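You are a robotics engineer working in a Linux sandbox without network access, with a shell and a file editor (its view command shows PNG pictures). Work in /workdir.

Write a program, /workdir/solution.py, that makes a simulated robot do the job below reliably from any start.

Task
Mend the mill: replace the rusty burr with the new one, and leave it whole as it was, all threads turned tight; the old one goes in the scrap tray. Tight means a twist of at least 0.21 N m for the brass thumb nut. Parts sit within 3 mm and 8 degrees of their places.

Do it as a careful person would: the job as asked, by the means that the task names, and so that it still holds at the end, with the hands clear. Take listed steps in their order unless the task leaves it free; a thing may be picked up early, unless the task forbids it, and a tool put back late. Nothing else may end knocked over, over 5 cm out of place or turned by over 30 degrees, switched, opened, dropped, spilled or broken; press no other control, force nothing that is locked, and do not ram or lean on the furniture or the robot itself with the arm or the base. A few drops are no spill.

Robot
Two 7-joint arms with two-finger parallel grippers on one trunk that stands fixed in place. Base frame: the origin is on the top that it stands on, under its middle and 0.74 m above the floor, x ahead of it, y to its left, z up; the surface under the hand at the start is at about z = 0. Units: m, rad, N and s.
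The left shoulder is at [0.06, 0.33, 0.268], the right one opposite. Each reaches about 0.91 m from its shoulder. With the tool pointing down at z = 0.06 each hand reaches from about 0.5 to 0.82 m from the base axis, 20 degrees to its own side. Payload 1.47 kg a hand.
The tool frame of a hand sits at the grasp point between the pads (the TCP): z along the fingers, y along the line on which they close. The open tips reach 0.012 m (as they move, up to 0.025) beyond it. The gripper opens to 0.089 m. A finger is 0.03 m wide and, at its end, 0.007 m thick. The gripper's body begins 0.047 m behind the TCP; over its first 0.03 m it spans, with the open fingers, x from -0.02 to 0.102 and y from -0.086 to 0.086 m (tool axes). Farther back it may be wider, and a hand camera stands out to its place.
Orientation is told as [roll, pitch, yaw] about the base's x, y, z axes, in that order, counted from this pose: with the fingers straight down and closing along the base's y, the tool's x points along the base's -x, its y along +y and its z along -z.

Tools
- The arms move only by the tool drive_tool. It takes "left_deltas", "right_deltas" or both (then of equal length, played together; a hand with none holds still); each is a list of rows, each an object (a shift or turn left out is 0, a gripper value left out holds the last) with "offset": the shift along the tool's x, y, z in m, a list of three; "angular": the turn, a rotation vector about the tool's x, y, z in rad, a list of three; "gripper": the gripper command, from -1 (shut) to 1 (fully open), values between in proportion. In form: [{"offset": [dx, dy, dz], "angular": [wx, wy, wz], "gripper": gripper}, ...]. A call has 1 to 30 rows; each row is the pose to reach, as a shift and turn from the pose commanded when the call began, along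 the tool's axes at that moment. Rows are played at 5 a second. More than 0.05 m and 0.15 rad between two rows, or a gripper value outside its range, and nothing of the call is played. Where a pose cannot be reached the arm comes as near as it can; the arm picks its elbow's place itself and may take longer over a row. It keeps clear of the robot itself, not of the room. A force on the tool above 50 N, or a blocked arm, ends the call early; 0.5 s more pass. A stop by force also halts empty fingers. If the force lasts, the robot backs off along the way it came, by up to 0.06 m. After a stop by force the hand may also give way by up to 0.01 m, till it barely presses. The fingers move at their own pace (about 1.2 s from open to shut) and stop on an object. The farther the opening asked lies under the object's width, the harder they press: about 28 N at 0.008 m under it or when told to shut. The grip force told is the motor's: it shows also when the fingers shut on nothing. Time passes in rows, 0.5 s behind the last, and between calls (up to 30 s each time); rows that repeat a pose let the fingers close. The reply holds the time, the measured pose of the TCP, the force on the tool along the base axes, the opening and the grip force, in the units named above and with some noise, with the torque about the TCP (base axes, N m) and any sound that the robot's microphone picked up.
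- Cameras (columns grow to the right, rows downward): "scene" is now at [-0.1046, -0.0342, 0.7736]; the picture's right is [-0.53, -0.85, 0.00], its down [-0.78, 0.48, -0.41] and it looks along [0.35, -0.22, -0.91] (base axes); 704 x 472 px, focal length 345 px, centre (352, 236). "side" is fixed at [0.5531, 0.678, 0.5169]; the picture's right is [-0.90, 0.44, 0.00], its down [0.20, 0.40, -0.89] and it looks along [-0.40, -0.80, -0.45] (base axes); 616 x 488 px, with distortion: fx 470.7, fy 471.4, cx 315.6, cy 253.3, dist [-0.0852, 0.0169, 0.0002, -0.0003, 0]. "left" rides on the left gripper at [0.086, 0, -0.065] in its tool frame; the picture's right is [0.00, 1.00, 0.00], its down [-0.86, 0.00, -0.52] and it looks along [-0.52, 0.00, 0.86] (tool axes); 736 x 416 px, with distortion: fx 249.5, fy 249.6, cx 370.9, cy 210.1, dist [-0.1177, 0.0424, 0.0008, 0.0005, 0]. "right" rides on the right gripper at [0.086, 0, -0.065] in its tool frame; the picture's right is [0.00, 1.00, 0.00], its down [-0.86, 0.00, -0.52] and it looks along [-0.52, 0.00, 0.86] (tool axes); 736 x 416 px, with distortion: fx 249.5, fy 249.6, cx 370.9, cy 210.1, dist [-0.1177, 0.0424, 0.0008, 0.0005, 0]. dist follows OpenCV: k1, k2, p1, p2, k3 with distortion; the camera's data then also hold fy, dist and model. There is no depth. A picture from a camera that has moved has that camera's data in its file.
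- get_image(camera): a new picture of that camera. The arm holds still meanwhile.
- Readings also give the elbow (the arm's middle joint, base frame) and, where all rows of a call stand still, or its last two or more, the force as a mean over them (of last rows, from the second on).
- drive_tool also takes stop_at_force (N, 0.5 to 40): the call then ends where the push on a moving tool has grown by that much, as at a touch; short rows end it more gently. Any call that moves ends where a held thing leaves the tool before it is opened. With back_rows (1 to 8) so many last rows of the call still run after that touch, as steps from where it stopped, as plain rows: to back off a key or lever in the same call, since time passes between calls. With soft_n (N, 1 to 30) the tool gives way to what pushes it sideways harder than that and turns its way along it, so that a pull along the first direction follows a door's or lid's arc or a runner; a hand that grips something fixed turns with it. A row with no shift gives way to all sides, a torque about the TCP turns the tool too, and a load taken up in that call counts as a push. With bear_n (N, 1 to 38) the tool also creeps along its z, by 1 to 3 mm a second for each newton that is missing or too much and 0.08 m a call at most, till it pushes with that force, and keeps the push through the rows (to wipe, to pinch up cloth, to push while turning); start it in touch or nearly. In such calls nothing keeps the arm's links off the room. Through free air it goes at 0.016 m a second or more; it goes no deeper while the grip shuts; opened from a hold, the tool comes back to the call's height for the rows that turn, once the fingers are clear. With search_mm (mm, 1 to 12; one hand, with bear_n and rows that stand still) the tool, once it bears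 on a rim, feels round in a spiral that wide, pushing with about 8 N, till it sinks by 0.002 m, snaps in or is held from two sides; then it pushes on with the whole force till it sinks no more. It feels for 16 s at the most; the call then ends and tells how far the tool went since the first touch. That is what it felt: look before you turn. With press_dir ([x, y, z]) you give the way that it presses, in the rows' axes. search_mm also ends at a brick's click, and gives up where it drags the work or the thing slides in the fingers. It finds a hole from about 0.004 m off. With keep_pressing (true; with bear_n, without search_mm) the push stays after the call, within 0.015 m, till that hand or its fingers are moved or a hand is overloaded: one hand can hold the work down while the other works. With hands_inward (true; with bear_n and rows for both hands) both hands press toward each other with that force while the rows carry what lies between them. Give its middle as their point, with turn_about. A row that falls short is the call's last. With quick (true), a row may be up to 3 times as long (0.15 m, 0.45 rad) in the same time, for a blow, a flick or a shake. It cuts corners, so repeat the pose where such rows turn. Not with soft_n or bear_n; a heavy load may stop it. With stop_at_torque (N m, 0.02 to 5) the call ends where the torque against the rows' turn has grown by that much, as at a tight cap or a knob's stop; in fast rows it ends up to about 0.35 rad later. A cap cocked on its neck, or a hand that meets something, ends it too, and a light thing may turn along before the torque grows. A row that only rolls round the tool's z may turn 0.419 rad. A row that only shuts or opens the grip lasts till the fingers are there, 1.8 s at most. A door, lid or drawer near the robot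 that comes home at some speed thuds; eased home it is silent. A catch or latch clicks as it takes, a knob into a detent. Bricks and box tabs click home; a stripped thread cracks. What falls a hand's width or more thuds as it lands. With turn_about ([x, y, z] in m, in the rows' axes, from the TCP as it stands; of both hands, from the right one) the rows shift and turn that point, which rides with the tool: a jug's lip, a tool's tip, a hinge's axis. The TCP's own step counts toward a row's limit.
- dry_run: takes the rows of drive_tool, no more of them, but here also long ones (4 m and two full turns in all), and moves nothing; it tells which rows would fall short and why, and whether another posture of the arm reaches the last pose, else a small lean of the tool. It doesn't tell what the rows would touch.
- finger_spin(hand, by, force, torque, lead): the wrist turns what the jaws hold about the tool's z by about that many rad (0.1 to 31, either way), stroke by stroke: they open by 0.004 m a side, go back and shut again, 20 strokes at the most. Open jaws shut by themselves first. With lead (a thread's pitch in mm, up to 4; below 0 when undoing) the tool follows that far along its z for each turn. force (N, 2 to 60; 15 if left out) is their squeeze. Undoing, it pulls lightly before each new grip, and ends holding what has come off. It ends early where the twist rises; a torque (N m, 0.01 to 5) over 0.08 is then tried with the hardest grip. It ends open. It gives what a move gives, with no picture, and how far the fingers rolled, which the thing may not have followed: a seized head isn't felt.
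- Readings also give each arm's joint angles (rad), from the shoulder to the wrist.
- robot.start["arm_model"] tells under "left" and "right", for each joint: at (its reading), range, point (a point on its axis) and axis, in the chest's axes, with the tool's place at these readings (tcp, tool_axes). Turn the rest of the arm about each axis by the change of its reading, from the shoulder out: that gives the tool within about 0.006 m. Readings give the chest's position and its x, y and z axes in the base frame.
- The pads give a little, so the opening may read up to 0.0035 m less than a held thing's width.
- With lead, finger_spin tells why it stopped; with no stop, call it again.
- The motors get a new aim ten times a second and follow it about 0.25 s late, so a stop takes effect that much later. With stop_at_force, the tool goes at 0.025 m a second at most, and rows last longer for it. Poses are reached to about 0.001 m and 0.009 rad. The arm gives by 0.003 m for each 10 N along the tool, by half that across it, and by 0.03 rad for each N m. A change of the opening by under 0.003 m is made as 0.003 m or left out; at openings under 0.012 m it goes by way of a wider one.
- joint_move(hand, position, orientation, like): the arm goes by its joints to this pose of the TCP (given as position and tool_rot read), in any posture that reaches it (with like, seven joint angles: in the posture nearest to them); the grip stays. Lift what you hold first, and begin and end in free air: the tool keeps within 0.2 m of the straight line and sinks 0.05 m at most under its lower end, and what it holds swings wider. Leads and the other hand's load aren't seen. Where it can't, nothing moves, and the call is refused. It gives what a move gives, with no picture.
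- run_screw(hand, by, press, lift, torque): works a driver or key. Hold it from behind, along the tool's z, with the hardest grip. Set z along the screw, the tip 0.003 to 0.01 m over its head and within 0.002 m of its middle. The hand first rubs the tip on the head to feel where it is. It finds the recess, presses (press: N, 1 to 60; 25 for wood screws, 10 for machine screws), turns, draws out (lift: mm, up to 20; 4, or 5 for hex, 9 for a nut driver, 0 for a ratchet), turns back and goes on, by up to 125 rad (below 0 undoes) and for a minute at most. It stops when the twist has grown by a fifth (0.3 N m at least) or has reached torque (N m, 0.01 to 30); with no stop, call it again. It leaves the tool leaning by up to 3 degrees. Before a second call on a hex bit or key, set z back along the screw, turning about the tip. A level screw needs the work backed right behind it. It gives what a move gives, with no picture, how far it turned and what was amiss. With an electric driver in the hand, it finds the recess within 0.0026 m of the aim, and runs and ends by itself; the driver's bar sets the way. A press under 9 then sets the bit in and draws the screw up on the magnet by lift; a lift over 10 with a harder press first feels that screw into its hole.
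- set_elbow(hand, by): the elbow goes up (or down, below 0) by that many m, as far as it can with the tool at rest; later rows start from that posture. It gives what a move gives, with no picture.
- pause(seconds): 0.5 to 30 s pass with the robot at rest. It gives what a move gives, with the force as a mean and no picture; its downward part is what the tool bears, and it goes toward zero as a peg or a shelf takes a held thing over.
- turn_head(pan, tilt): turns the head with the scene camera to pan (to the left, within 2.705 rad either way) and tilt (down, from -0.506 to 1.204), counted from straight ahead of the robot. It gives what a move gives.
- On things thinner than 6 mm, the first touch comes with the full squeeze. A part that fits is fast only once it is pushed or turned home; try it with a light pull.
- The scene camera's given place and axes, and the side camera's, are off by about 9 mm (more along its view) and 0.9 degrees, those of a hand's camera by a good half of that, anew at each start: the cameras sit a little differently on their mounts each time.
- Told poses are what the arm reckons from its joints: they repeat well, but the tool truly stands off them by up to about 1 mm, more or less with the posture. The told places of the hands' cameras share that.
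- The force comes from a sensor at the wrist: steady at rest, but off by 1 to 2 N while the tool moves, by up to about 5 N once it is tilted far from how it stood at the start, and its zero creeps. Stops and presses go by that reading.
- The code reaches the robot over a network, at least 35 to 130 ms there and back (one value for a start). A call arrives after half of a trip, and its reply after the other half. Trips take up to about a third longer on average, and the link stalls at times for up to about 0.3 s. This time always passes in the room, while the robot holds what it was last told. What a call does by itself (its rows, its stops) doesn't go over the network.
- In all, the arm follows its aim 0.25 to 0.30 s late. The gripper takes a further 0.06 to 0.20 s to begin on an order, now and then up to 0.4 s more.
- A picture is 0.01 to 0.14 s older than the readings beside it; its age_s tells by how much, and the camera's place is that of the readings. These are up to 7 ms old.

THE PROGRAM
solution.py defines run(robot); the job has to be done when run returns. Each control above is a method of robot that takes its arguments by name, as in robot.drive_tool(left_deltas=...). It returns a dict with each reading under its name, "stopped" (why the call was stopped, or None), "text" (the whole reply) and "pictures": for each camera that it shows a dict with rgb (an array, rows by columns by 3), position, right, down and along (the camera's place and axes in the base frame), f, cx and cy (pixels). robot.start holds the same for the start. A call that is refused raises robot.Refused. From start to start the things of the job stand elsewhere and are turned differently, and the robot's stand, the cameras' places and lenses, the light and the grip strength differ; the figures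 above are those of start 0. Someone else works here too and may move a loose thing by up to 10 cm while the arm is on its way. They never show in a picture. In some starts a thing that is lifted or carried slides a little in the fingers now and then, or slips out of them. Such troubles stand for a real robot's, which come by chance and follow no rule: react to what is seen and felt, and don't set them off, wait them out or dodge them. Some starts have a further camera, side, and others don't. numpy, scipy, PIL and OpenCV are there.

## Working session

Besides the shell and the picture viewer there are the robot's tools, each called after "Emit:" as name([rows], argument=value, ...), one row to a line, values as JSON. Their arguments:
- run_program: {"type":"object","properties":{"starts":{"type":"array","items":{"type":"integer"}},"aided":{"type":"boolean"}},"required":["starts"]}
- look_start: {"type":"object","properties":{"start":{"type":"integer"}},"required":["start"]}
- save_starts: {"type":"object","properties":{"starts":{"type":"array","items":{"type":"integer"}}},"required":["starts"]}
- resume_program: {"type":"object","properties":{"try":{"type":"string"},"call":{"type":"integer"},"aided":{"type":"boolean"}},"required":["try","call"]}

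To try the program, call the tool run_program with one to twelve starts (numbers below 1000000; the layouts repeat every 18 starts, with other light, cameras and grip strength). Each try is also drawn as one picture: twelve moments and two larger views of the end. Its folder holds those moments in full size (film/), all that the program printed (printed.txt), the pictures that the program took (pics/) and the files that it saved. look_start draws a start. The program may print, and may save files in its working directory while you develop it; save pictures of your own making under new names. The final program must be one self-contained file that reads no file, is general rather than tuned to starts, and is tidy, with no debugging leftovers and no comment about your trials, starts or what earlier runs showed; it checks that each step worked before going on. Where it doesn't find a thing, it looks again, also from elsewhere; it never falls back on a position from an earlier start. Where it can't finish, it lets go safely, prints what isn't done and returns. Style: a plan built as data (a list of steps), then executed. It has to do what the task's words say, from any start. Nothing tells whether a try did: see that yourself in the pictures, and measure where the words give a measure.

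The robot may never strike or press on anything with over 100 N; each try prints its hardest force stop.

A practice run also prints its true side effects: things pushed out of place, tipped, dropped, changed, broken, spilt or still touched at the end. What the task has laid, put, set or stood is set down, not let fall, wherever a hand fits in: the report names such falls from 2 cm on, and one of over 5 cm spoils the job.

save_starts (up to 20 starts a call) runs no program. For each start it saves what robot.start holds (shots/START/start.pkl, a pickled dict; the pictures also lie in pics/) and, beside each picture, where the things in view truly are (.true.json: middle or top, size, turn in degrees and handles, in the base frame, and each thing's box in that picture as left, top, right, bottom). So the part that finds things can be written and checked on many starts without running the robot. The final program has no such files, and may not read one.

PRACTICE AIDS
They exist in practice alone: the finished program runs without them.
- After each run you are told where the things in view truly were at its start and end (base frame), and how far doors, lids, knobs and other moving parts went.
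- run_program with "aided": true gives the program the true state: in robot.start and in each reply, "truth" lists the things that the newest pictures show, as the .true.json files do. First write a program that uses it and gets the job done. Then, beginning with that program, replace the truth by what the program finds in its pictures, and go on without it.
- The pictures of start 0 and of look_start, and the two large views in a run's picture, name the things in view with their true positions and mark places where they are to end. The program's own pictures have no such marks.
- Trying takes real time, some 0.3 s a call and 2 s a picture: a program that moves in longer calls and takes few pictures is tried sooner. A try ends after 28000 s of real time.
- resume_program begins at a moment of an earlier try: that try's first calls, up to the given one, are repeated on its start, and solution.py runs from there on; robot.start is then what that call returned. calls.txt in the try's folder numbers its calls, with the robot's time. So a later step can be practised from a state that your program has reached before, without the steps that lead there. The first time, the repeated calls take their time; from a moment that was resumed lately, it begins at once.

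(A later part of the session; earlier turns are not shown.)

```bash
cd /workdir && cat src/f_job.py; cat dev/hooks.py; cat dev/mk.sh dev/sum.sh
```

```text
# ------------------------------------------------------------------ the job

SURVEY = [(0.40, -0.25, -0.2), (0.36, -0.5, 0.0), (0.36, 0.05, -0.6)]      # x, y and twist of the survey's views
WIDER_SURVEY = [(0.3, 0.12, -2.2), (0.5, -0.25, -2.2), (0.5, -0.4, 2.2), (0.3, -0.65, 2.2), (0.25, -0.6, 0.0)]
SURVEY_HEIGHT = 0.38
SEEN, SURE = 0.3, 0.42  # how well a fit has to be borne out: where the thing is expected, and anywhere
STROKE = 5.4            # how far the wrist turns the nut at a time
ADVANCE = PITCH * STROKE / (2 * math.pi)
TIGHT = 0.33            # N m
HANDOVER = Pose((0.30, -0.17, 0.35), np.array([[0.0, 1, 0], [1, 0, 0], [0, 0, -1]]))        # the crank, upside down
ON_KNOB = Pose((KNOB + 0.016, 0, 0.021), np.array([[0.0, 0, -1], [-1, 0, 0], [0, 1, 0]]))   # the left tool on it
KNOB_HEIGHT = 0.039


class Job:
    def __init__(self, robot):
        self.robot, self.camera, self.scene = robot, Camera(), Scene()
        self.arm, self.left = Arm(robot, "right"), Arm(robot, "left")

    # ---- moving

    def route(self, goal):
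        """Poses round the shoulder to the goal that are clear of everything; a part is carried as low as may be."""
        scene, arm = self.scene, self.arm
        arc = [pose.at_height(min(arm.aim.p[2], goal.p[2])) if scene.held else pose for pose in arm.arc(goal)]
        floors = [min(CLEAR_OF_PARTS, 0.025 + 0.4 * gap(pose.p, arm.aim.p)) for pose in arc]
        heights = [scene.cleared(pose, arm.opening, floor).p[2] for pose, floor in zip(arc, floors)]
        return through([arm.aim, *map(Pose.at_height, arc, ndimage.maximum_filter1d(heights, 3)), goal])

    def go(self, goal):
        self.arm.glide(self.route(goal))

    def first_in_reach(self, tools):
        """The index of the first of these tool poses that the arm can get to."""
        for k, tool in enumerate(tools[:40]):
            way = approach(tool)
            arc = self.arm.arc(way[0], 0.24)
            if self.arm.reaches(arc[::3] + arc[-1:] + way):
                return k
        self.straighten()
        raise Setback("the arm cannot get there")

    def straighten(self):
        radius, azimuth, *_ = to_polar(self.arm.tool)
        goal = from_polar(np.clip(radius, 0.32, 0.42), azimuth, SURVEY_HEIGHT, 0.0)
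        self.go(goal)
        self.arm.straighten(goal)

    # ---- seeing

    def view(self):
        picture = self.robot.get_image(camera="right")["pictures"]["right"]
        return View(self.camera, picture, self.arm.tool, self.arm.opening)

    def views_from(self, tools):
        views = []
        for tool in tools:
            way = self.route(tool)
            if self.arm.reaches(way):
                self.arm.glide(way)
                views.append(self.view())
        return views

    def sweep(self, places):
        """Views from high up; they also show more of the table."""
        self.straighten()
        views = self.views_from([plumb(x, y, SURVEY_HEIGHT, twist) for x, y, twist in places])
        self.scene.table.learn(views, self.scene.bodies())
        return views

    def look_round(self, point, above=0.11):
        """Views of a point from three sides, from as near as is safe."""
        azimuth = bearing(point - SHOULDER)
        farthest = min(0.6, (self.scene.wall - 0.11 - SHOULDER[0]) / max(math.cos(azimuth), 0.1))
        radius = np.clip(gap(point, SHOULDER), 0.25, farthest)
        tools = [self.scene.cleared(from_polar(radius, azimuth, point[2] + above, twist), self.arm.opening)
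                 for twist in ((-0.8, 0, 0.8) if radius < 0.27 else (-1.6, 0, 1.6))]
        return self.views_from(tools if self.arm.twist < 0 else tools[::-1])

    def candidates(self, thing, views, near):
        """Places where the views suggest that the thing may be: on the table, or on the mill."""
        scene, (_, middle, radius) = self.scene, thing.mark
        places = table_places(0.016 if thing.grips else middle[2], 0.005)
        places = places[scene.table.room(places) > -0.03 - radius]
        if thing.grips:
            steps = np.arange(-18, 19) * 0.005
            places = np.vstack([places, grid(steps, steps, np.arange(0.095, 0.19, 0.01)) + scene.where[MILL].p])
        for shape, pose in scene.bodies(thing):
            places = places[shape.distance(pose.to_local(places)) > 0.004]
        doubt = 4 * np.maximum(0, -radius - scene.table.room(places))
        if near is not None:
            doubt += 0.3 * np.linalg.norm((places - near)[:, :2], axis=1)
        return sightings(views, thing, places, scene.bodies(thing), 3, doubt)

    def identify(self, thing, views, near):
        """Checks the candidates in the views, from close by unless it plainly stands there; returns a pose or None."""
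        others, guesses = self.scene.bodies(thing), []
        for place in self.candidates(thing, views, near):
            nearest = sorted(views, key=lambda view: np.linalg.norm(view.eye.p - place))[:4]
            pose, credit = recognise(nearest, thing, place, others)
            if credit > SURE and pose.tilt < UPRIGHT:
                return pose
            guesses.append((-credit, pose.to_world(thing.mark[1]) if credit > SEEN else place))
            if credit > SURE:
                break
        for _, place in cheapest(guesses, 2):
            if close := self.look_round(place):
                pose, credit = recognise(close, thing, place, others)
                if credit > SEEN:
                    return pose
        return None

    def search(self, thing, near=None, views=()):
        """Looks for a thing: in the given views, round where it was last and round the mill, then all over the table."""
        rounds = [lambda: views, lambda: self.look_round(near, 0.22) if near is not None else (),
                  lambda: self.look_round(self.scene.where[MILL].p, 0.3), lambda: self.sweep(SURVEY),
                  lambda: self.sweep(WIDER_SURVEY)]
        for look in rounds:
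            if (seen := look()) and (pose := self.identify(thing, seen, near)):
                return pose
        raise Setback(f"the {thing.name} is not to be seen")

    def find(self, thing):
        if thing not in self.scene.where:
            self.scene.record(thing, self.search(thing, self.scene.lost.get(thing)))
            self.scene.table.learn((), self.scene.bodies())
        return self.scene.where[thing]

    def measure(self, view, thing, play, axes=np.eye(3)):
        scene = self.scene
        others = scene.bodies(thing) + (scene.held.body(view.tool @ scene.in_hand) if scene.held else [])
        return track([view], thing, scene.where[thing], play, others, axes)

    def confirm_mill(self, view, slack=0.0):
        """Measures the mill anew, taking a shift under slack for noise; if it is not there, looks for it."""
        old = self.scene.where[MILL]
        pose, credit = self.measure(view, MILL, ON_TABLE)
        if credit < SEEN:
            self.scene.move_mill(self.search(MILL, old.p))
            raise Setback("the mill is not where it was")
        if max(apart(pose, old) * np.array([1, 0.06])) > slack:
            self.scene.move_mill(pose)
        return self.scene.where[MILL]

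    def confirm(self, thing, least=SEEN):
        """Measures a thing anew where it should be; if it is not there, forgets it."""
        scene, view = self.scene, self.view()
        if scene.on_spindle(thing):
            self.confirm_mill(view, 0.0015)
            pose, credit = self.measure(view, thing, SAGGING if thing is CRANK else ON_SPINDLE, scene.where[thing].R)
        else:
            pose, credit = self.measure(view, thing, ON_TABLE)
        if credit < (least / 2 if scene.on_mill(thing) else least):
            scene.forget(thing)
            raise Setback(f"the {thing.name} is not where it was")
        scene.record(thing, pose)
        return scene.where[thing]

    def check_hold(self, view):
        """Measures how the part sits in the fingers; a tilt too small to be sure of is left out."""
        scene = self.scene
        before = view.tool @ scene.in_hand
        pose, credit = track([view], scene.held, before, IN_HAND, (), view.tool.R)
        if np.linalg.norm(between(before.R[:, 2], pose.R[:, 2])) < 0.045:
            pose, credit = track([view], scene.held, before, IN_HAND * (1, 1, 1, 0, 0, 1), (), view.tool.R)
        if credit > SEEN:
            scene.in_hand = view.tool.inverse() @ pose

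    # ---- handling

    def grasp(self, thing, goal=None, by_sight=True):
        """Closes the fingers on a thing, following it by sight on the way down."""
        scene, arm = self.scene, self.arm
        planned = self.find(thing)
        grasps = scene.grasps(thing, goal)
        tool, grip = grasps[self.first_in_reach([tool for tool, _ in grasps])]
        arm.set_jaws(grip.width + JAW_PLAY)
        self.go(approach(tool)[0])
        for stage in (1, 2):
            pose = self.confirm(thing, SEEN / stage) if by_sight else planned
            tool = tool.shifted(pose.to_world(grip.middle) - planned.to_world(grip.middle))
            if grip.across or math.sin(pose.tilt) > UPRIGHT:
                tool = tool.turned(rotvec(pose.R @ planned.R.T) * UP, pose.to_world(grip.middle))
            planned = pose
            if arm.touch(approach(tool)[stage], 6, 0.005) and apart(arm.tool, tool)[0] > 0.005:
                scene.forget(thing)
                raise Setback(f"the fingers met something on the way to the {thing.name}")
        arm.set_jaws(0)
        if not -0.004 < arm.opening - grip.width < 0.003:
            scene.forget(thing)
            raise Setback(f"the fingers did not close on the {thing.name} as they should")

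    def take(self, thing):
        """Notes that the thing between the fingers now goes with the hand."""
        scene, arm = self.scene, self.arm
        scene.held, scene.in_hand, arm.hold = thing, arm.tool.inverse() @ scene.where.pop(thing), arm.opening

    def pick(self, thing, goal=None):
        scene, arm = self.scene, self.arm
        self.find(thing)
        if thing is NUT and scene.on_mill(NUT) and not scene.on_spindle(NUT):
            self.lay_aside(CRANK)
        self.grasp(thing, goal)
        if thing is NUT and scene.on_spindle(NUT):
            self.undo_thread()
        lift = scene.way_out(thing)
        self.take(thing)
        if arm.touch(arm.aim.shifted(lift), 12, 0.005):
            raise Setback(f"the {thing.name} is caught")
        if thing is CRANK and scene.in_hand.tilt < math.pi - OVERTURNED:
            self.turn_over()

    def release(self):
        """Opens the fingers and draws the hand back."""
        scene, arm = self.scene, self.arm
        scene.record(scene.held, arm.tool @ scene.in_hand)
        scene.held = None
        arm.set_jaws(arm.opening + JAW_PLAY)
        arm.follow(through(approach(arm.aim)[::-1], step=0.02))

    def set_down(self, spots):
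        """Sets the held thing down, upright if it can be, and sees where it has come to rest."""
        scene, arm, thing = self.scene, self.arm, self.scene.held
        self.check_hold(self.view())
        tools = scene.placings(spots, arm.opening)
        tool = tools[self.first_in_reach(tools)]
        self.go(tool.raised(0.025))
        if not arm.touch(tool.raised(-0.015), 3):
            raise Setback(f"the {thing.name} did not touch down")
        self.release()
        pose = scene.where[thing]
        if pose.tilt < 0.6:
            scene.record(thing, pose.turned(between(pose.R[:, 2], UP)).at_height(0))
        try:
            self.confirm(thing)
        except Setback:
            self.find(thing)
        if tool.R[2, 2] > -0.95:
            self.straighten()

    def turn_over(self):
        """Has the left hand roll the crank, which hangs upside down, and takes it back upright."""
        scene, arm, left, hold = self.scene, self.arm, self.left, HANDOVER @ ON_KNOB
        self.check_hold(self.view())
        self.go(HANDOVER @ scene.in_hand.inverse())
        try:
            left.set_jaws(KNOB_HEIGHT + JAW_PLAY)
            left.swing(hold.advanced(-0.08), SURVEY_HEIGHT)
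            left.touch(hold, 6, 0.005)
            left.set_jaws(0)
            if abs(left.opening - KNOB_HEIGHT) > 0.004:
                raise Setback("the left hand did not get hold of the crank")
            self.release()
            scene.forget(CRANK)
            left.hold = left.opening
            left.roll(math.pi, 0.2)
            scene.record(CRANK, left.tool @ ON_KNOB.inverse())
            self.grasp(CRANK, by_sight=False)
            self.take(CRANK)
        finally:
            left.set_jaws(KNOB_HEIGHT + JAW_PLAY)
            left.line(left.aim.advanced(-0.08))
            self.park_left_arm()

    def take_upright(self, thing, goal=None):
        """Gets a thing into the hand so that it hangs upright from a plumb tool, by its first grip."""
        scene = self.scene
        for _ in range(5):
            self.pick(thing, goal)
            pivot = scene.in_hand.to_world(thing.pivot)
            if math.pi - scene.in_hand.tilt < UPRIGHT and math.hypot(*pivot[:2]) < 0.01 and pivot[2] < 0.027:
                return
            self.set_down(scene.free_spots(self.arm.tool.p))
        raise Setback(f"the {thing.name} will not stand upright")

    def hover(self, goals):
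        """Carries the part to just above the spindle, lined up with the handiest of its poses on the mill."""
        scene, above = self.scene, SPINDLE_TOP + 0.012
        goal = min(goals, key=lambda goal: strain(scene.where[MILL] @ goal @ scene.in_hand.inverse()))
        self.go(scene.where[MILL] @ goal.at_height(above) @ scene.in_hand.inverse())
        view = self.view()
        self.check_hold(view)
        if math.pi - scene.in_hand.tilt > 2 * UPRIGHT:
            raise Setback(f"the {scene.held.name} has tilted in the fingers")
        tool = self.confirm_mill(view) @ goal @ scene.in_hand.inverse()
        self.arm.line(tool.raised(above - goal.p[2]))
        return tool

    def lower(self, tool, tolerance):
        """Lowers the part till it bears, feeling for the hole if it stays too high."""
        arm = self.arm
        for feel in (True, True, False):
            arm.touch(Pose(np.append(arm.aim.p[:2], tool.p[2] - 0.005), arm.aim.R), 4)
            if arm.tool.p[2] < tool.p[2] + tolerance:
                return
            if feel:
                arm.drive([{}] * 3, bear_n=5, search_mm=3)
        raise Setback(f"the {self.scene.held.name} does not go down")

    def check_seat(self, part):
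        self.confirm(part)
        if not self.scene.is_seated(part):
            raise Setback(f"the {part.name} is not in its place")

    # ---- the thread

    def regrip(self, twist, rise=0.0):
        """Takes the nut anew, with the wrist wound to this twist, and notes that it will move by rise."""
        scene, arm, (grip,) = self.scene, self.arm, NUT.grips
        x, y, z = scene.where[NUT].to_world(grip.middle)
        arm.set_jaws(grip.width + 0.01)
        arm.roll(twist - arm.twist)
        arm.line(plumb(x, y, z + tip_reach(grip.width) - grip.bite, arm.twist))
        arm.set_jaws(0)
        if abs(arm.opening - grip.width) > 0.003:
            scene.forget(NUT)
            raise Setback("the thumb nut is not between the fingers")
        scene.where[NUT] = scene.where[NUT].at_height(np.clip(scene.where[NUT].p[2] + rise, SEAT[NUT], SPINDLE_TOP))

    def is_caught(self):
        """Whether the thread holds the nut against a light pull."""
        start = self.arm.aim
        caught = self.arm.touch(start.raised(0.005), 4, 0.002)
        if caught:
            self.arm.line(start)
        return caught

    def undo_thread(self):
        scene, arm = self.scene, self.arm
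        for stroke in range(14):
            start = arm.aim
            if not self.is_caught():
                scene.where[NUT] = scene.where[NUT].shifted(arm.aim.p - start.p)
                return
            self.regrip(-STROKE / 2, ADVANCE)
            slowly = 0 if stroke else 0.2
            if (slowly and arm.roll(slowly, 0.02)) or arm.roll(STROKE - slowly, rise=ADVANCE):
                break
        raise Setback("the thumb nut does not come off")

    # ---- the steps of the plan

    def park_left_arm(self):
        self.left.swing(from_polar(0.3, 0.62, 0.44, -2.2, shoulder=self.left.shoulder), 0.44)

    def survey(self):
        """Finds the mill, sets the camera's mount right on it, and finds the tray and the new burr."""
        self.scene = scene = Scene()
        arm = self.arm
        arm.line(arm.aim.at_height(max(arm.aim.p[2], SURVEY_HEIGHT)))
        views = self.sweep(SURVEY + (WIDER_SURVEY if self.camera.mount else []))
        mill = spot_mill(views)
        if mill is None:
            raise Setback("the mill is not to be seen")
        arm.set_jaws(0.05)
        for height, twist in ((0.31, 2.0), (0.24, 0.0), (0.205, -2.0)):
            arm.swing(plumb(*mill.p[:2], height, twist), height)
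            views.append(self.view())
            mill = centre_on_nut(views, mill)
            if views[-1].patch("brass", mill.to_world((SEAT[NUT] + 0.011) * UP), 0.016) is None:
                raise Setback("the thumb nut is not to be seen")
        mill, quality = fit(views, whole_mill(mill), mill, ON_TABLE, (), (10, 8, 6, 4, 3, 3, 2, 1.5), calibrate=True)
        if quality < 0.45:
            raise Setback("the mill is not seen clearly")
        scene.where = {MILL: mill} | {part: mill.raised(SEAT[part]) for part in (OLD_BURR, CRANK, NUT)}
        scene.table = Table(views, scene.bodies())
        for thing in (TRAY, NEW_BURR):
            scene.record(thing, self.search(thing, views=views))
        scene.table = Table(views, scene.bodies())

    def lay_aside(self, thing):
        scene = self.scene
        if not scene.on_table(thing):
            self.pick(thing)
            self.set_down(scene.free_spots(self.arm.tool.p))
        if not scene.on_table(thing):
            raise Setback(f"the {thing.name} is not on the table")

    def scrap(self, thing):
        scene = self.scene
        if not scene.in_tray(thing):
            self.take_upright(thing)
            self.go(plumb(*scene.where[TRAY].p[:2], 0.18, 0.0))
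            try:
                self.confirm(TRAY)
            except Setback:
                self.find(TRAY)
            self.set_down([scene.where[TRAY].p + TRAY_FLOOR * UP])
        if not scene.in_tray(thing):
            raise Setback(f"the {thing.name} is not in the tray")

    def seat_burr(self, burr):
        self.take_upright(burr)
        self.lower(self.hover([standing(0, 0, SEAT[burr], k * burr.period) for k in range(6)]), 0.004)
        self.release()
        self.arm.line(self.arm.aim.at_height(0.2))
        self.check_seat(burr)

    def seat_crank(self):
        """Puts the crank on the burr's hexagon and turns both to where the crank stood, taking up the play."""
        scene, arm = self.scene, self.arm
        self.take_upright(CRANK, scene.where[MILL].raised(SEAT[CRANK]))
        offset = wrap(scene.where[NEW_BURR].yaw - scene.where[MILL].yaw, NEW_BURR.period)
        self.lower(self.hover([standing(0, 0, SEAT[CRANK], offset)]), 0.004)
        mill = scene.where[MILL]
        stops = [arm.aim] + [arm.aim.turned((by - offset) * UP, mill.p) for by in (-0.035, 0.105, 0.02)]
        arm.follow(through(stops, angle_step=0.03), stop_at_torque=0.3)
        scene.record(NEW_BURR, mill.raised(SEAT[NEW_BURR]))
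        self.release()
        self.check_seat(CRANK)

    def start_nut(self):
        """Sets the nut on the spindle and turns it till the thread holds it."""
        scene, arm = self.scene, self.arm
        if scene.on_mill(NUT) and not scene.on_spindle(NUT):
            self.lay_aside(NUT)
        if not scene.is_seated(CRANK):
            self.seat_crank()
        self.take_upright(NUT)
        mill = scene.where[MILL]
        wound = (mill.inverse() @ plumb(*mill.p, STROKE / 2) @ scene.in_hand).yaw
        self.lower(self.hover([standing(0, 0, SPINDLE_TOP, wound)]), 0.002)
        arm.drive([{}] * 5, bear_n=3)
        axis = scene.where[MILL].p
        for _ in range(2):
            arm.follow([arm.aim.turned(-k * STROKE / 40 * UP, axis) for k in range(1, 21)], bear_n=3)
        if not self.is_caught():
            raise Setback("the thread does not take the thumb nut")
        self.release()

    def tighten(self):
        """Runs the nut down, and twists it till it has borne the torque twice running."""
        scene, arm, borne = self.scene, self.arm, 0
        self.grasp(NUT)
        for _ in range(12):
            self.regrip(STROKE / 2, -ADVANCE)
            near = scene.where[NUT].p[2] < SEAT[NUT] + 2 * ADVANCE
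            if arm.roll(-STROKE, 0.12 if near else 0.4, -ADVANCE, stop_at_torque=0.1):
                break
        for _ in range(8):
            self.regrip(1.0)
            borne = borne + 1 if arm.roll(-0.6, 0.02, stop_at_torque=TIGHT) and "torque" in arm.stop else 0
            if borne == 2:
                arm.set_jaws(0.05)
                arm.line(arm.aim.at_height(0.24))
                return
        raise Setback("the thumb nut does not get tight")

    def inspect(self):
        scene = self.scene
        self.go(plumb(*scene.where[MILL].p[:2], 0.24, 0.0))
        for part in (CRANK, NUT):
            self.check_seat(part)
        if abs(wrap(scene.where[CRANK].yaw - scene.where[MILL].yaw)) > math.radians(8):
            raise Setback("the crank does not stand as it stood")

    def withdraw(self):
        self.go(plumb(*self.arm.tool.p[:2], SURVEY_HEIGHT, 0.0))

    # ---- when things go wrong

    def empty_hand(self):
        """Finds out whether the part is still in the hand, gets the hand clear, and sets the part down."""
        scene, arm = self.scene, self.arm
        if scene.held:
            arm.set_jaws(0)
            arm.hold = arm.opening if arm.opening > 0.005 else None
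            if not arm.hold:
                scene.lost[scene.held], scene.held = arm.tool.p * (1, 1, 0), None
        if not scene.held:
            arm.set_jaws(max(arm.opening + JAW_PLAY, 0.05))
        rise = min(0.05, scene.cleared(arm.aim, arm.opening, 0.025).p[2] - arm.aim.p[2])
        blocked = rise > 0.001 and arm.touch(arm.aim.raised(rise), 15, 0.005)
        if scene.held and blocked:
            self.release()
        elif scene.held:
            self.set_down(scene.free_spots(arm.tool.p))

    def attempt(self, action, *things):
        """Carries out a step; after each setback it empties the hand, finds what is lost and takes the step up again."""
        for number in range(10):
            try:
                if number:
                    self.empty_hand()
                    for thing in list(self.scene.lost):
                        self.find(thing)
                action(self, *things)
                return True
            except (Setback, self.robot.Refused) as setback:
                print(f"setback: {setback}")
        return False

    def let_go(self):
        self.scene.lost.clear()
        self.attempt(Job.empty_hand)
        self.attempt(Job.withdraw)


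PLAN = [
    ("move the left arm out of the way", Job.park_left_arm),
    ("find the mill, the scrap tray and the new burr", Job.survey),
    ("unscrew the thumb nut and lay it aside", Job.lay_aside, NUT),
    ("lift the crank off and lay it aside", Job.lay_aside, CRANK),
    ("put the rusty burr in the scrap tray", Job.scrap, OLD_BURR),
    ("put the new burr on the spindle", Job.seat_burr, NEW_BURR),
    ("put the crank back on", Job.seat_crank),
    ("start the thumb nut on its thread", Job.start_nut),
    ("screw the thumb nut tight", Job.tighten),
    ("check that the mill is whole", Job.inspect),
    ("take the hand away", Job.withdraw),
]


def run(robot):
    job = Job(robot)
    for number, (_, action, *things) in enumerate(PLAN):
        if not job.attempt(action, *things):
            job.let_go()
            print("Not done: " + "; ".join(step[0] for step in PLAN[number:]))
            return
    print("The mill is mended.")


# ================= development hooks (not part of the final program) =================
import pickle, sys, time, traceback
LOG = open('log.txt', 'w'); TRUTH = {}; STATE = dict(n=0, clock=0.0, last=None, fresh={}); _print = print
TN = {NUT: 'brass thumb nut', CRANK: 'mill crank', OLD_BURR: 'rusty burr', NEW_BURR: 'new burr', MILL: 'coffee mill', TRAY: 'scrap tray'}
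MID = {NUT: (0, 0, 0.0085), CRANK: (0.038, 0, 0.021), OLD_BURR: (0, 0, 0.0285), NEW_BURR: (0, 0, 0.0285), MILL: (0, 0, 0.083), TRAY: (0, 0, 0.0125)}
def log(*a): _print(f"[{STATE['clock']:.0f}]", *a, file=LOG, flush=True)
def print(*a): log('!!', *a); _print(f"[{STATE['clock']:.0f}]", str(a[0])[:90])
def fm(v, k=1, n=0): return '(' + ','.join(f'{x * k:.{n}f}' for x in v) + ')'
def says(th, ps):
    t = STATE['fresh'].get(TN[th]); s = f'{th.name} {fm(ps.p, 1000)} y{math.degrees(ps.yaw):.0f} t{math.degrees(ps.tilt):.0f}'
    if t: s += ' err' + fm(np.r_[(ps.to_world(MID[th]) - t['centre']) * 1000, math.degrees(wrap(ps.yaw - math.radians(t['yaw']), th.period)) if th.period else 0, math.degrees(ps.tilt) - t['tilt']], 1, 1)
    return s
class Spy:
    def __init__(s, robot): s.r = robot; s.start = robot.start; s.Refused = robot.Refused; STATE['last'] = robot.start; s.calls = 0
    def __getattr__(s, name):
        def call(**kw):
            s.calls += 1
            r = getattr(s.r, name)(**kw)
            if name == 'get_image':
                STATE['n'] += 1; STATE['fresh'] = {t['name']: t for t in r.get('truth') or []}; tag = sys._getframe(2).f_code.co_name
                pickle.dump(dict(pic=r['pictures']['right'], last={k: v for k, v in STATE['last'].items() if k != 'pictures'}, truth=r.get('truth')), open(f"x_{STATE['n']:03d}_{tag}.pkl", 'wb'))
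                log(f"  #{s.calls} pic {STATE['n']} {tag}")
            elif name == 'dry_run':
                if 'every row' not in r['text']: log(f'  #{s.calls} dry', r['text'][:170].replace('\n', ' '))
            else:
                STATE['last'] = r; STATE['clock'] = r['clock']; rows = kw.get('right_deltas') or []
                f = sys._getframe(1)
                while f.f_code.co_name in ('drive', 'follow', 'glide'): f = f.f_back
                c = to_polar(Pose(r['right_position'], Rotation.from_euler('xyz', r['right_tool_rot']).as_matrix() @ FINGERS_DOWN))
                log(f"  #{s.calls} {f.f_code.co_name}/{len(rows)} p{fm(r['right_position'], 1000, 1)} tw{c[3]:.2f} ln{fm(c[4:], 1, 2)} F{fm(r['right_force'], 1, 1)} Tz{r['right_torque'][2]} w{r['right_width'] * 1000:.1f} q3={r['right_joint angles'][2]:.1f}", str(r['stopped'] or '').replace('stopped in row', 'S').replace(' (right hand)', '')[:60])
            return r
        return call
def spied(name):
    f = globals()[name]
    def g(views, thing, *a, **k):
        t0 = time.process_time(); pose, credit = f(views, thing, *a, **k); log(f'    {name}', says(thing, pose), f'credit {credit:.2f} {time.process_time() - t0:.1f}s'); return pose, credit
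    globals()[name] = g
spied('track'); spied('recognise')
_attempt = Job.attempt
def attempt(self, action, *things):
    log('==', action.__name__, *[t.name for t in things]); ok = _attempt(self, action, *things)
    if action is Job.survey and ok: log('   ', says(MILL, self.scene.where[MILL]), fm(self.camera.mount.p, 1000, 1))
    pickle.dump(dict(mount=self.camera.mount and (self.camera.mount.p, self.camera.mount.R), table=self.camera.table, where={t.name: (p.p, p.R) for t, p in self.scene.where.items()}, rooms=self.scene.table and self.scene.table.rooms), open(f"state_{action.__name__}.pkl", 'wb'))
    return ok
Job.attempt = attempt
_run = run
def run(robot):
    import os; log(os.getcwd(), os.getpid())
    try: _run(Spy(robot))
    except Exception: log(traceback.format_exc()); _print('EXC', traceback.format_exc()[-300:])
    _print(f"t={STATE['clock']:.0f} pics={STATE['n']} cpu={time.process_time():.0f} mem={__import__('resource').getrusage(0).ru_maxrss >> 10}")
#!/bin/bash
cd /workdir; cat src/[a-f]_*.py "$@" > solution.py; python3 -m pyflakes solution.py 2>/dev/null | head; python3 -c "import ast;ast.parse(open('solution.py').read())"; wc -l solution.py
#!/bin/bash
# short summary of a run batch
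for d in /workdir/runs/$1_start*; do echo "#### $d"; grep -E '^\[[0-9]+\] (!!|Traceback)|Error|recognise' $d/log.txt | cut -c1-170; done
```

```bash
cd /workdir && grep -n -A45 '== start_nut' runs/015_start19/log.txt | cut -c1-190 | head -90; echo; grep -A60 '== tighten' runs/015_start26/log.txt | cut -c1-190 | head -70
```

```text
201:[310] == start_nut
202-[312]   #167 set_jaws/1 p(291.4,72.0,286.8) tw0.59 ln(-0.00,0.00) F(-0.1,-0.2,0.0) Tz-0.01 w47.6 q3=0.5 
203-[315]   #168 go/12 p(529.6,-181.3,146.5) tw0.04 ln(-0.00,0.00) F(0.0,-0.3,0.4) Tz-0.02 w47.6 q3=0.1 
204-[315]   #169 pic 28 confirm
205-[315]     track thumb nut (530,-179,0) y80 t0 err(1.4,0.6,-0.4,0.0,0.0) credit 0.79 0.1s
206-[319]   #170 touch/17 p(530.0,-180.8,66.5) tw0.04 ln(-0.00,0.00) F(0.0,0.0,0.5) Tz-0.03 w47.6 q3=0.1 
207-[319]   #171 pic 29 confirm
208-[319]     track thumb nut (531,-179,0) y79 t0 err(1.5,0.7,-0.4,0.0,0.0) credit 0.85 0.1s
209-[322]   #172 touch/9 p(529.2,-180.9,26.0) tw0.04 ln(-0.00,0.00) F(0.0,0.0,0.4) Tz-0.02 w47.6 q3=0.1 
210-[323]   #173 set_jaws/1 p(529.0,-180.9,25.9) tw0.04 ln(-0.00,0.00) F(-0.2,0.4,0.5) Tz-0.02 w28.8 q3=0.1 
211-[325]   #174 touch/6 p(529.1,-180.4,57.0) tw0.04 ln(-0.00,0.00) F(-0.4,0.0,-0.7) Tz-0.03 w28.8 q3=0.1 
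212-[331]   #175 go/24 p(340.4,50.5,221.9) tw2.30 ln(0.00,-0.00) F(-0.3,-0.1,-0.4) Tz-0.02 w28.8 q3=0.7 
213-[332]   #176 go/5 p(295.3,75.8,203.4) tw2.70 ln(0.00,0.00) F(0.0,-0.1,-1.0) Tz-0.02 w28.8 q3=0.7 
214-[332]   #177 pic 30 hover
215-[332]     track thumb nut (293,74,178) y-85 t0 err(0.2,0.5,1.3,0.0,0.3) credit 0.85 0.1s
216-[332]     track thumb nut (293,75,178) y-84 t0 err(0.4,0.6,1.1,0.0,0.1) credit 0.85 0.0s
217-[332]     track mill (293,73,0) y-88 t0 err(-0.3,0.6,0.0,-0.0,0.0) credit 0.72 0.1s
218-[334]   #178 line/1 p(296.2,74.3,203.4) tw2.66 ln(0.00,0.00) F(-0.4,0.1,-0.5) Tz-0.01 w28.8 q3=0.7 
219-[335]   #179 touch/6 p(296.4,74.8,191.1) tw2.66 ln(0.00,0.00) F(0.0,-0.2,0.6) Tz-0.02 w28.8 q3=0.7 S 6: the force on the tool changed by as much as was asked; 
220-[337]   #180 start_nut/5 p(296.4,74.8,191.1) tw2.66 ln(0.00,0.00) F(-0.5,-1.0,3.0) Tz-0.02 w28.8 q3=0.7 
221-[342]   #181 start_nut/20 p(289.7,68.5,191.4) tw-0.04 ln(0.00,0.00) F(-1.1,-0.4,1.2) Tz-0.02 w28.8 q3=0.7 
222-[346]   #182 start_nut/20 p(294.1,77.9,191.5) tw-2.75 ln(-0.00,-0.01) F(0.1,-1.4,2.8) Tz-0.01 w28.8 q3=0.6 
223-[347]   #183 touch/3 p(293.4,77.5,195.7) tw-2.75 ln(-0.00,-0.01) F(-0.1,-0.3,-0.6) Tz-0.02 w28.8 q3=0.6 
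224-[347] !! setback: the thread does not take the thumb nut
225-[348]   #184 set_jaws/1 p(293.4,77.4,195.4) tw-2.75 ln(-0.00,-0.01) F(-0.1,-0.2,-0.6) Tz-0.01 w28.8 q3=0.6 
226-[350]   #185 touch/4 p(293.6,77.9,215.5) tw-2.75 ln(-0.00,-0.01) F(0.0,-0.2,-0.6) Tz-0.02 w28.8 q3=0.6 
227-[350]   #186 pic 31 set_down
228-[350]     track thumb nut (294,76,189) y-35 t1 err(0.4,0.1,-0.1,0.0,0.7) credit 0.83 0.1s
229-[350]     track thumb nut (294,76,189) y-35 t1 err(0.4,0.2,-0.2,0.0,0.7) credit 0.82 0.0s
230-[355]   #188 go/20 p(509.7,-118.7,50.3) tw0.00 ln(0.00,0.00) F(-0.2,0.2,0.0) Tz-0.01 w28.8 q3=0.4 
231-[358]   #189 touch/14 p(508.4,-120.0,25.9) tw0.00 ln(0.00,0.00) F(0.0,-0.2,0.4) Tz-0.01 w28.8 q3=0.4 S 11: the force on the tool changed by as much as was asked;
232-[359]   #190 set_jaws/1 p(508.4,-120.0,25.8) tw0.00 ln(0.00,0.00) F(-0.3,-0.1,0.1) Tz-0.02 w47.3 q3=0.4 
233-[360]   #191 release/6 p(507.6,-120.1,145.7) tw0.00 ln(0.00,0.00) F(-0.2,-0.1,0.2) Tz-0.02 w47.3 q3=0.5 
234-[360]   #192 pic 32 confirm
235-[360]     track thumb nut (510,-119,0) y90 t0 err(0.9,0.9,-0.4,0.0,0.0) credit 0.79 0.1s
236-[362]   #194 set_jaws/1 p(507.8,-120.0,145.4) tw0.00 ln(0.00,0.00) F(-0.1,-0.3,0.2) Tz-0.01 w47.3 q3=0.5 
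237-[363]   #195 go/2 p(510.0,-119.1,146.5) tw0.09 ln(0.00,0.00) F(-0.3,-0.1,0.3) Tz-0.02 w47.3 q3=0.5 
238-[363]   #196 pic 33 confirm
239-[363]     track thumb nut (510,-119,0) y86 t0 err(1.0,0.7,-0.4,0.0,0.0) credit 0.80 0.1s
240-[367]   #197 touch/17 p(509.4,-119.3,66.7) tw0.09 ln(0.00,0.00) F(-0.1,-0.2,-0.1) Tz-0.02 w47.3 q3=0.4 
241-[367]   #198 pic 34 confirm
242-[367]     track thumb nut (510,-119,0) y84 t0 err(1.4,0.8,-0.4,0.0,0.0) credit 0.83 0.1s
243-[369]   #199 touch/9 p(510.1,-119.1,27.0) tw0.09 ln(0.00,0.00) F(-0.1,-0.1,0.2) Tz-0.01 w47.3 q3=0.4 
244-[371]   #200 set_jaws/1 p(510.2,-119.1,27.1) tw0.09 ln(0.00,0.00) F(-0.2,0.1,0.2) Tz-0.02 w29.7 q3=0.4 
245-[372]   #201 touch/6 p(509.9,-118.7,57.0) tw0.09 ln(0.00,0.00) F(-0.1,0.1,-0.5) Tz-0.01 w29.7 q3=0.4 
246-[378]   #202 go/22 p(322.1,57.0,222.5) tw2.39 ln(-0.00,-0.00) F(0.0,-0.4,-0.9) Tz-0.01 w29.7 q3=1.1 

[363] == tighten
[365]   #191 set_jaws/1 p(116.9,-131.7,307.0) tw-2.70 ln(0.00,0.01) F(0.0,0.0,-0.3) Tz-0.01 w47.3 q3=0.5 
[370]   #192 go/21 p(116.7,-131.2,306.8) tw-0.04 ln(0.00,0.01) F(0.0,0.1,-0.3) Tz0.0 w47.3 q3=0.0 
[370]   #193 pic 31 confirm
[370]     track mill (118,-130,0) y-101 t0 err(0.3,0.7,-0.0,0.4,0.0) credit 0.69 0.2s
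[370]     track thumb nut (118,-131,160) y-49 t0 err(0.0,0.2,-0.9,0.0,0.0) credit 0.74 0.0s
[374]   #194 touch/17 p(115.8,-132.3,226.7) tw-0.04 ln(-0.00,0.01) F(-0.1,0.0,-0.1) Tz0.0 w47.3 q3=0.1 
[374]   #195 pic 32 confirm
[374]     track mill (118,-131,0) y-101 t0 err(0.4,0.3,-0.0,0.5,0.0) credit 0.68 0.2s
[374]     track thumb nut (118,-131,160) y-49 t0 err(0.4,0.5,-0.1,0.0,0.0) credit 0.73 0.0s
[377]   #196 touch/8 p(115.5,-132.7,187.2) tw-0.04 ln(-0.00,0.01) F(0.2,0.2,-0.1) Tz0.01 w47.3 q3=0.1 
[378]   #197 set_jaws/1 p(116.7,-133.2,187.8) tw-0.04 ln(-0.00,0.01) F(6.0,-2.4,1.2) Tz-0.01 w28.8 q3=0.1 
[380]   #198 set_jaws/1 p(117.2,-132.9,187.5) tw-0.04 ln(-0.00,0.01) F(-0.2,0.0,-0.1) Tz0.0 w40.3 q3=0.1 
[382]   #199 roll/7 p(115.7,-132.4,187.1) tw2.70 ln(0.00,0.01) F(0.0,-0.1,-0.1) Tz-0.01 w40.3 q3=-0.5 
[383]   #200 line/1 p(116.3,-129.4,187.2) tw2.69 ln(0.00,0.01) F(0.0,-0.1,-0.1) Tz0.0 w40.3 q3=-0.5 
[384]   #201 set_jaws/1 p(117.9,-130.8,187.4) tw2.70 ln(-0.00,0.01) F(5.5,-5.2,1.5) Tz-0.03 w29.7 q3=-0.5 
[389]   #202 roll/14 p(116.7,-130.9,186.1) tw-2.70 ln(0.00,0.02) F(1.0,-7.0,3.0) Tz0.03 w29.1 q3=0.6 
[391]   #203 set_jaws/1 p(116.5,-131.4,185.8) tw-2.70 ln(0.00,0.01) F(0.1,0.1,0.1) Tz0.0 w40.3 q3=0.6 
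[395]   #204 roll/14 p(116.5,-129.3,186.2) tw2.70 ln(0.01,0.01) F(0.0,0.0,0.1) Tz0.0 w40.3 q3=-0.5 
[396]   #205 line/1 p(116.4,-129.3,185.8) tw2.70 ln(0.00,0.01) F(0.1,0.0,0.0) Tz0.0 w40.3 q3=-0.5 
[397]   #206 set_jaws/1 p(117.5,-130.2,185.7) tw2.70 ln(0.00,0.01) F(4.2,-4.0,1.3) Tz0.0 w30.0 q3=-0.5 
[402]   #207 roll/14 p(116.0,-130.3,184.5) tw-2.70 ln(0.00,0.01) F(-3.3,-1.0,0.1) Tz0.02 w29.7 q3=0.6 
[404]   #208 set_jaws/1 p(116.0,-130.3,184.5) tw-2.71 ln(0.01,0.01) F(0.0,-0.2,-0.1) Tz0.0 w40.0 q3=0.6 
[407]   #209 roll/14 p(116.4,-129.1,184.6) tw2.71 ln(0.00,0.01) F(0.0,0.0,0.0) Tz0.0 w40.0 q3=-0.5 
[408]   #210 line/1 p(116.2,-129.3,184.3) tw2.70 ln(0.00,0.01) F(-0.1,-0.1,-0.1) Tz0.01 w40.0 q3=-0.5 
[410]   #211 set_jaws/1 p(117.2,-130.2,184.2) tw2.71 ln(-0.00,0.01) F(3.7,-3.9,1.2) Tz0.0 w29.7 q3=-0.5 
[414]   #212 roll/14 p(115.7,-130.2,183.0) tw-2.70 ln(0.01,0.01) F(-1.6,-1.7,0.3) Tz0.03 w29.7 q3=0.6 
[415]   #213 set_jaws/1 p(116.6,-129.6,182.9) tw-2.69 ln(0.01,0.01) F(-0.2,0.1,0.2) Tz0.01 w39.5 q3=0.6 
[419]   #214 roll/14 p(116.3,-129.6,184.0) tw2.70 ln(0.00,0.01) F(-0.1,0.0,0.3) Tz0.0 w39.5 q3=-0.5 
[420]   #215 line/1 p(116.3,-129.7,183.9) tw2.69 ln(0.00,0.01) F(-0.1,0.0,0.2) Tz0.0 w39.5 q3=-0.5 
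[421]   #216 set_jaws/1 p(117.1,-130.3,183.9) tw2.70 ln(-0.00,0.01) F(2.5,-2.3,0.6) Tz0.01 w28.8 q3=-0.5 
[426]   #217 roll/14 p(115.5,-130.0,182.8) tw-2.70 ln(0.00,0.01) F(-2.2,-2.8,1.0) Tz0.03 w28.8 q3=0.6 
[427]   #218 set_jaws/1 p(115.4,-130.0,182.8) tw-2.70 ln(0.00,0.01) F(-0.3,-0.2,0.2) Tz0.0 w40.0 q3=0.6 
[431]   #219 roll/14 p(116.3,-129.7,181.8) tw2.71 ln(0.01,0.01) F(-0.5,-0.1,0.3) Tz0.0 w40.0 q3=-0.5 
[432]   #220 line/1 p(118.7,-129.5,182.4) tw2.71 ln(0.01,0.01) F(-0.2,0.0,0.1) Tz0.0 w40.0 q3=-0.5 
[433]   #221 set_jaws/1 p(118.2,-129.2,182.2) tw2.71 ln(0.01,0.01) F(-2.5,1.5,0.1) Tz-0.01 w29.7 q3=-0.5 
[444]   #222 roll/30 p(116.0,-130.3,182.9) tw-0.82 ln(0.01,0.02) F(-9.9,-4.0,3.0) Tz0.03 w29.1 q3=0.2 
[448]   #223 roll/16 p(116.6,-129.2,181.3) tw-2.70 ln(0.01,0.01) F(-6.6,1.9,0.8) Tz0.03 w29.1 q3=0.6 
[450]   #224 set_jaws/1 p(114.8,-128.9,180.8) tw-2.71 ln(0.00,0.01) F(-0.2,0.2,-0.1) Tz0.0 w40.0 q3=0.6 
[454]   #225 roll/14 p(118.2,-129.7,180.9) tw2.73 ln(0.01,0.01) F(-0.2,0.0,0.0) Tz0.0 w40.0 q3=-0.5 
[455]   #226 line/1 p(117.4,-130.6,182.4) tw2.73 ln(0.00,0.01) F(0.0,0.0,0.0) Tz0.0 w40.0 q3=-0.5 
[456]   #227 set_jaws/1 p(116.2,-129.5,182.6) tw2.72 ln(0.01,0.00) F(-4.5,3.5,0.2) Tz0.0 w30.0 q3=-0.5 
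[466]   #228 roll/30 p(115.6,-130.9,181.8) tw-0.80 ln(0.01,0.01) F(-8.7,-3.8,3.0) Tz0.01 w29.7 q3=0.2 
[471]   #229 roll/16 p(117.1,-128.4,180.7) tw-2.67 ln(0.00,0.00) F(-2.7,5.8,-0.2) Tz0.03 w29.7 q3=0.6 
[473]   #230 set_jaws/1 p(117.2,-127.9,180.5) tw-2.67 ln(0.00,0.00) F(-0.1,-0.1,0.0) Tz0.0 w39.5 q3=0.6 
[477]   #231 roll/14 p(117.6,-130.3,181.2) tw2.71 ln(0.00,0.01) F(-0.3,-0.1,0.1) Tz0.0 w39.5 q3=-0.5 
[477]   #232 line/1 p(117.6,-130.4,180.5) tw2.71 ln(0.00,0.01) F(-0.2,0.1,0.3) Tz0.0 w39.5 q3=-0.5 
[479]   #233 set_jaws/1 p(116.6,-129.9,181.5) tw2.71 ln(0.01,0.00) F(-2.7,2.0,0.2) Tz0.01 w30.0 q3=-0.5 
[480]   #234 roll/30 p(116.5,-129.7,181.4) tw2.44 ln(0.00,0.01) F(-0.6,0.7,0.2) Tz-0.11 w30.0 q3=-0.5 S 3: the torque grew by the amount asked; the commanded pose
[482]   #235 set_jaws/1 p(116.5,-129.7,181.4) tw2.44 ln(0.00,0.01) F(-0.2,0.0,0.0) Tz0.0 w40.0 q3=-0.5 
[483]   #236 roll/4 p(116.3,-130.0,181.0) tw1.00 ln(-0.00,0.00) F(-0.2,0.0,0.2) Tz0.0 w40.0 q3=-0.1 
[484]   #237 line/1 p(118.1,-129.9,181.1) tw1.00 ln(0.00,0.00) F(-0.2,-0.1,-0.1) Tz0.0 w40.0 q3=-0.1 
[485]   #238 set_jaws/1 p(118.1,-129.8,181.1) tw1.00 ln(0.00,0.00) F(-0.1,0.0,0.1) Tz-0.01 w29.1 q3=-0.1 
[491]   #239 roll/30 p(117.9,-130.0,181.0) tw0.77 ln(0.00,0.00) F(-0.3,0.1,0.1) Tz-0.09 w29.1 q3=-0.1 S 13: the torque grew by the amount asked; the commanded pos
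[492]   #240 set_jaws/1 p(117.9,-130.1,180.7) tw0.78 ln(0.00,0.00) F(-0.2,0.2,-0.2) Tz0.0 w39.5 q3=-0.1 
[493]   #241 roll/1 p(118.3,-130.3,181.5) tw1.00 ln(-0.00,0.00) F(-0.1,0.0,0.1) Tz0.0 w39.5 q3=-0.1 
[494]   #242 line/1 p(117.2,-130.8,180.3) tw1.01 ln(-0.00,0.00) F(-0.2,0.1,-0.1) Tz0.0 w39.5 q3=-0.1 
[495]   #243 set_jaws/1 p(117.8,-130.1,180.9) tw1.01 ln(-0.00,0.00) F(1.7,1.6,0.2) Tz-0.01 w29.7 q3=-0.1 
[499]   #244 roll/30 p(117.5,-130.4,180.5) tw0.83 ln(-0.00,-0.00) F(-0.4,0.3,0.2) Tz-0.27 w28.8 q3=-0.1 S 11: the torque grew by the amount asked; the commanded pos
[500]   #245 set_jaws/1 p(117.5,-130.3,180.5) tw0.84 ln(-0.00,-0.00) F(-0.3,0.2,0.1) Tz0.01 w50.1 q3=-0.1 
[501]   #246 line/2 p(117.6,-130.6,239.2) tw0.84 ln(-0.00,-0.00) F(0.1,0.2,0.1) Tz0.0 w50.1 q3=-0.1 
```

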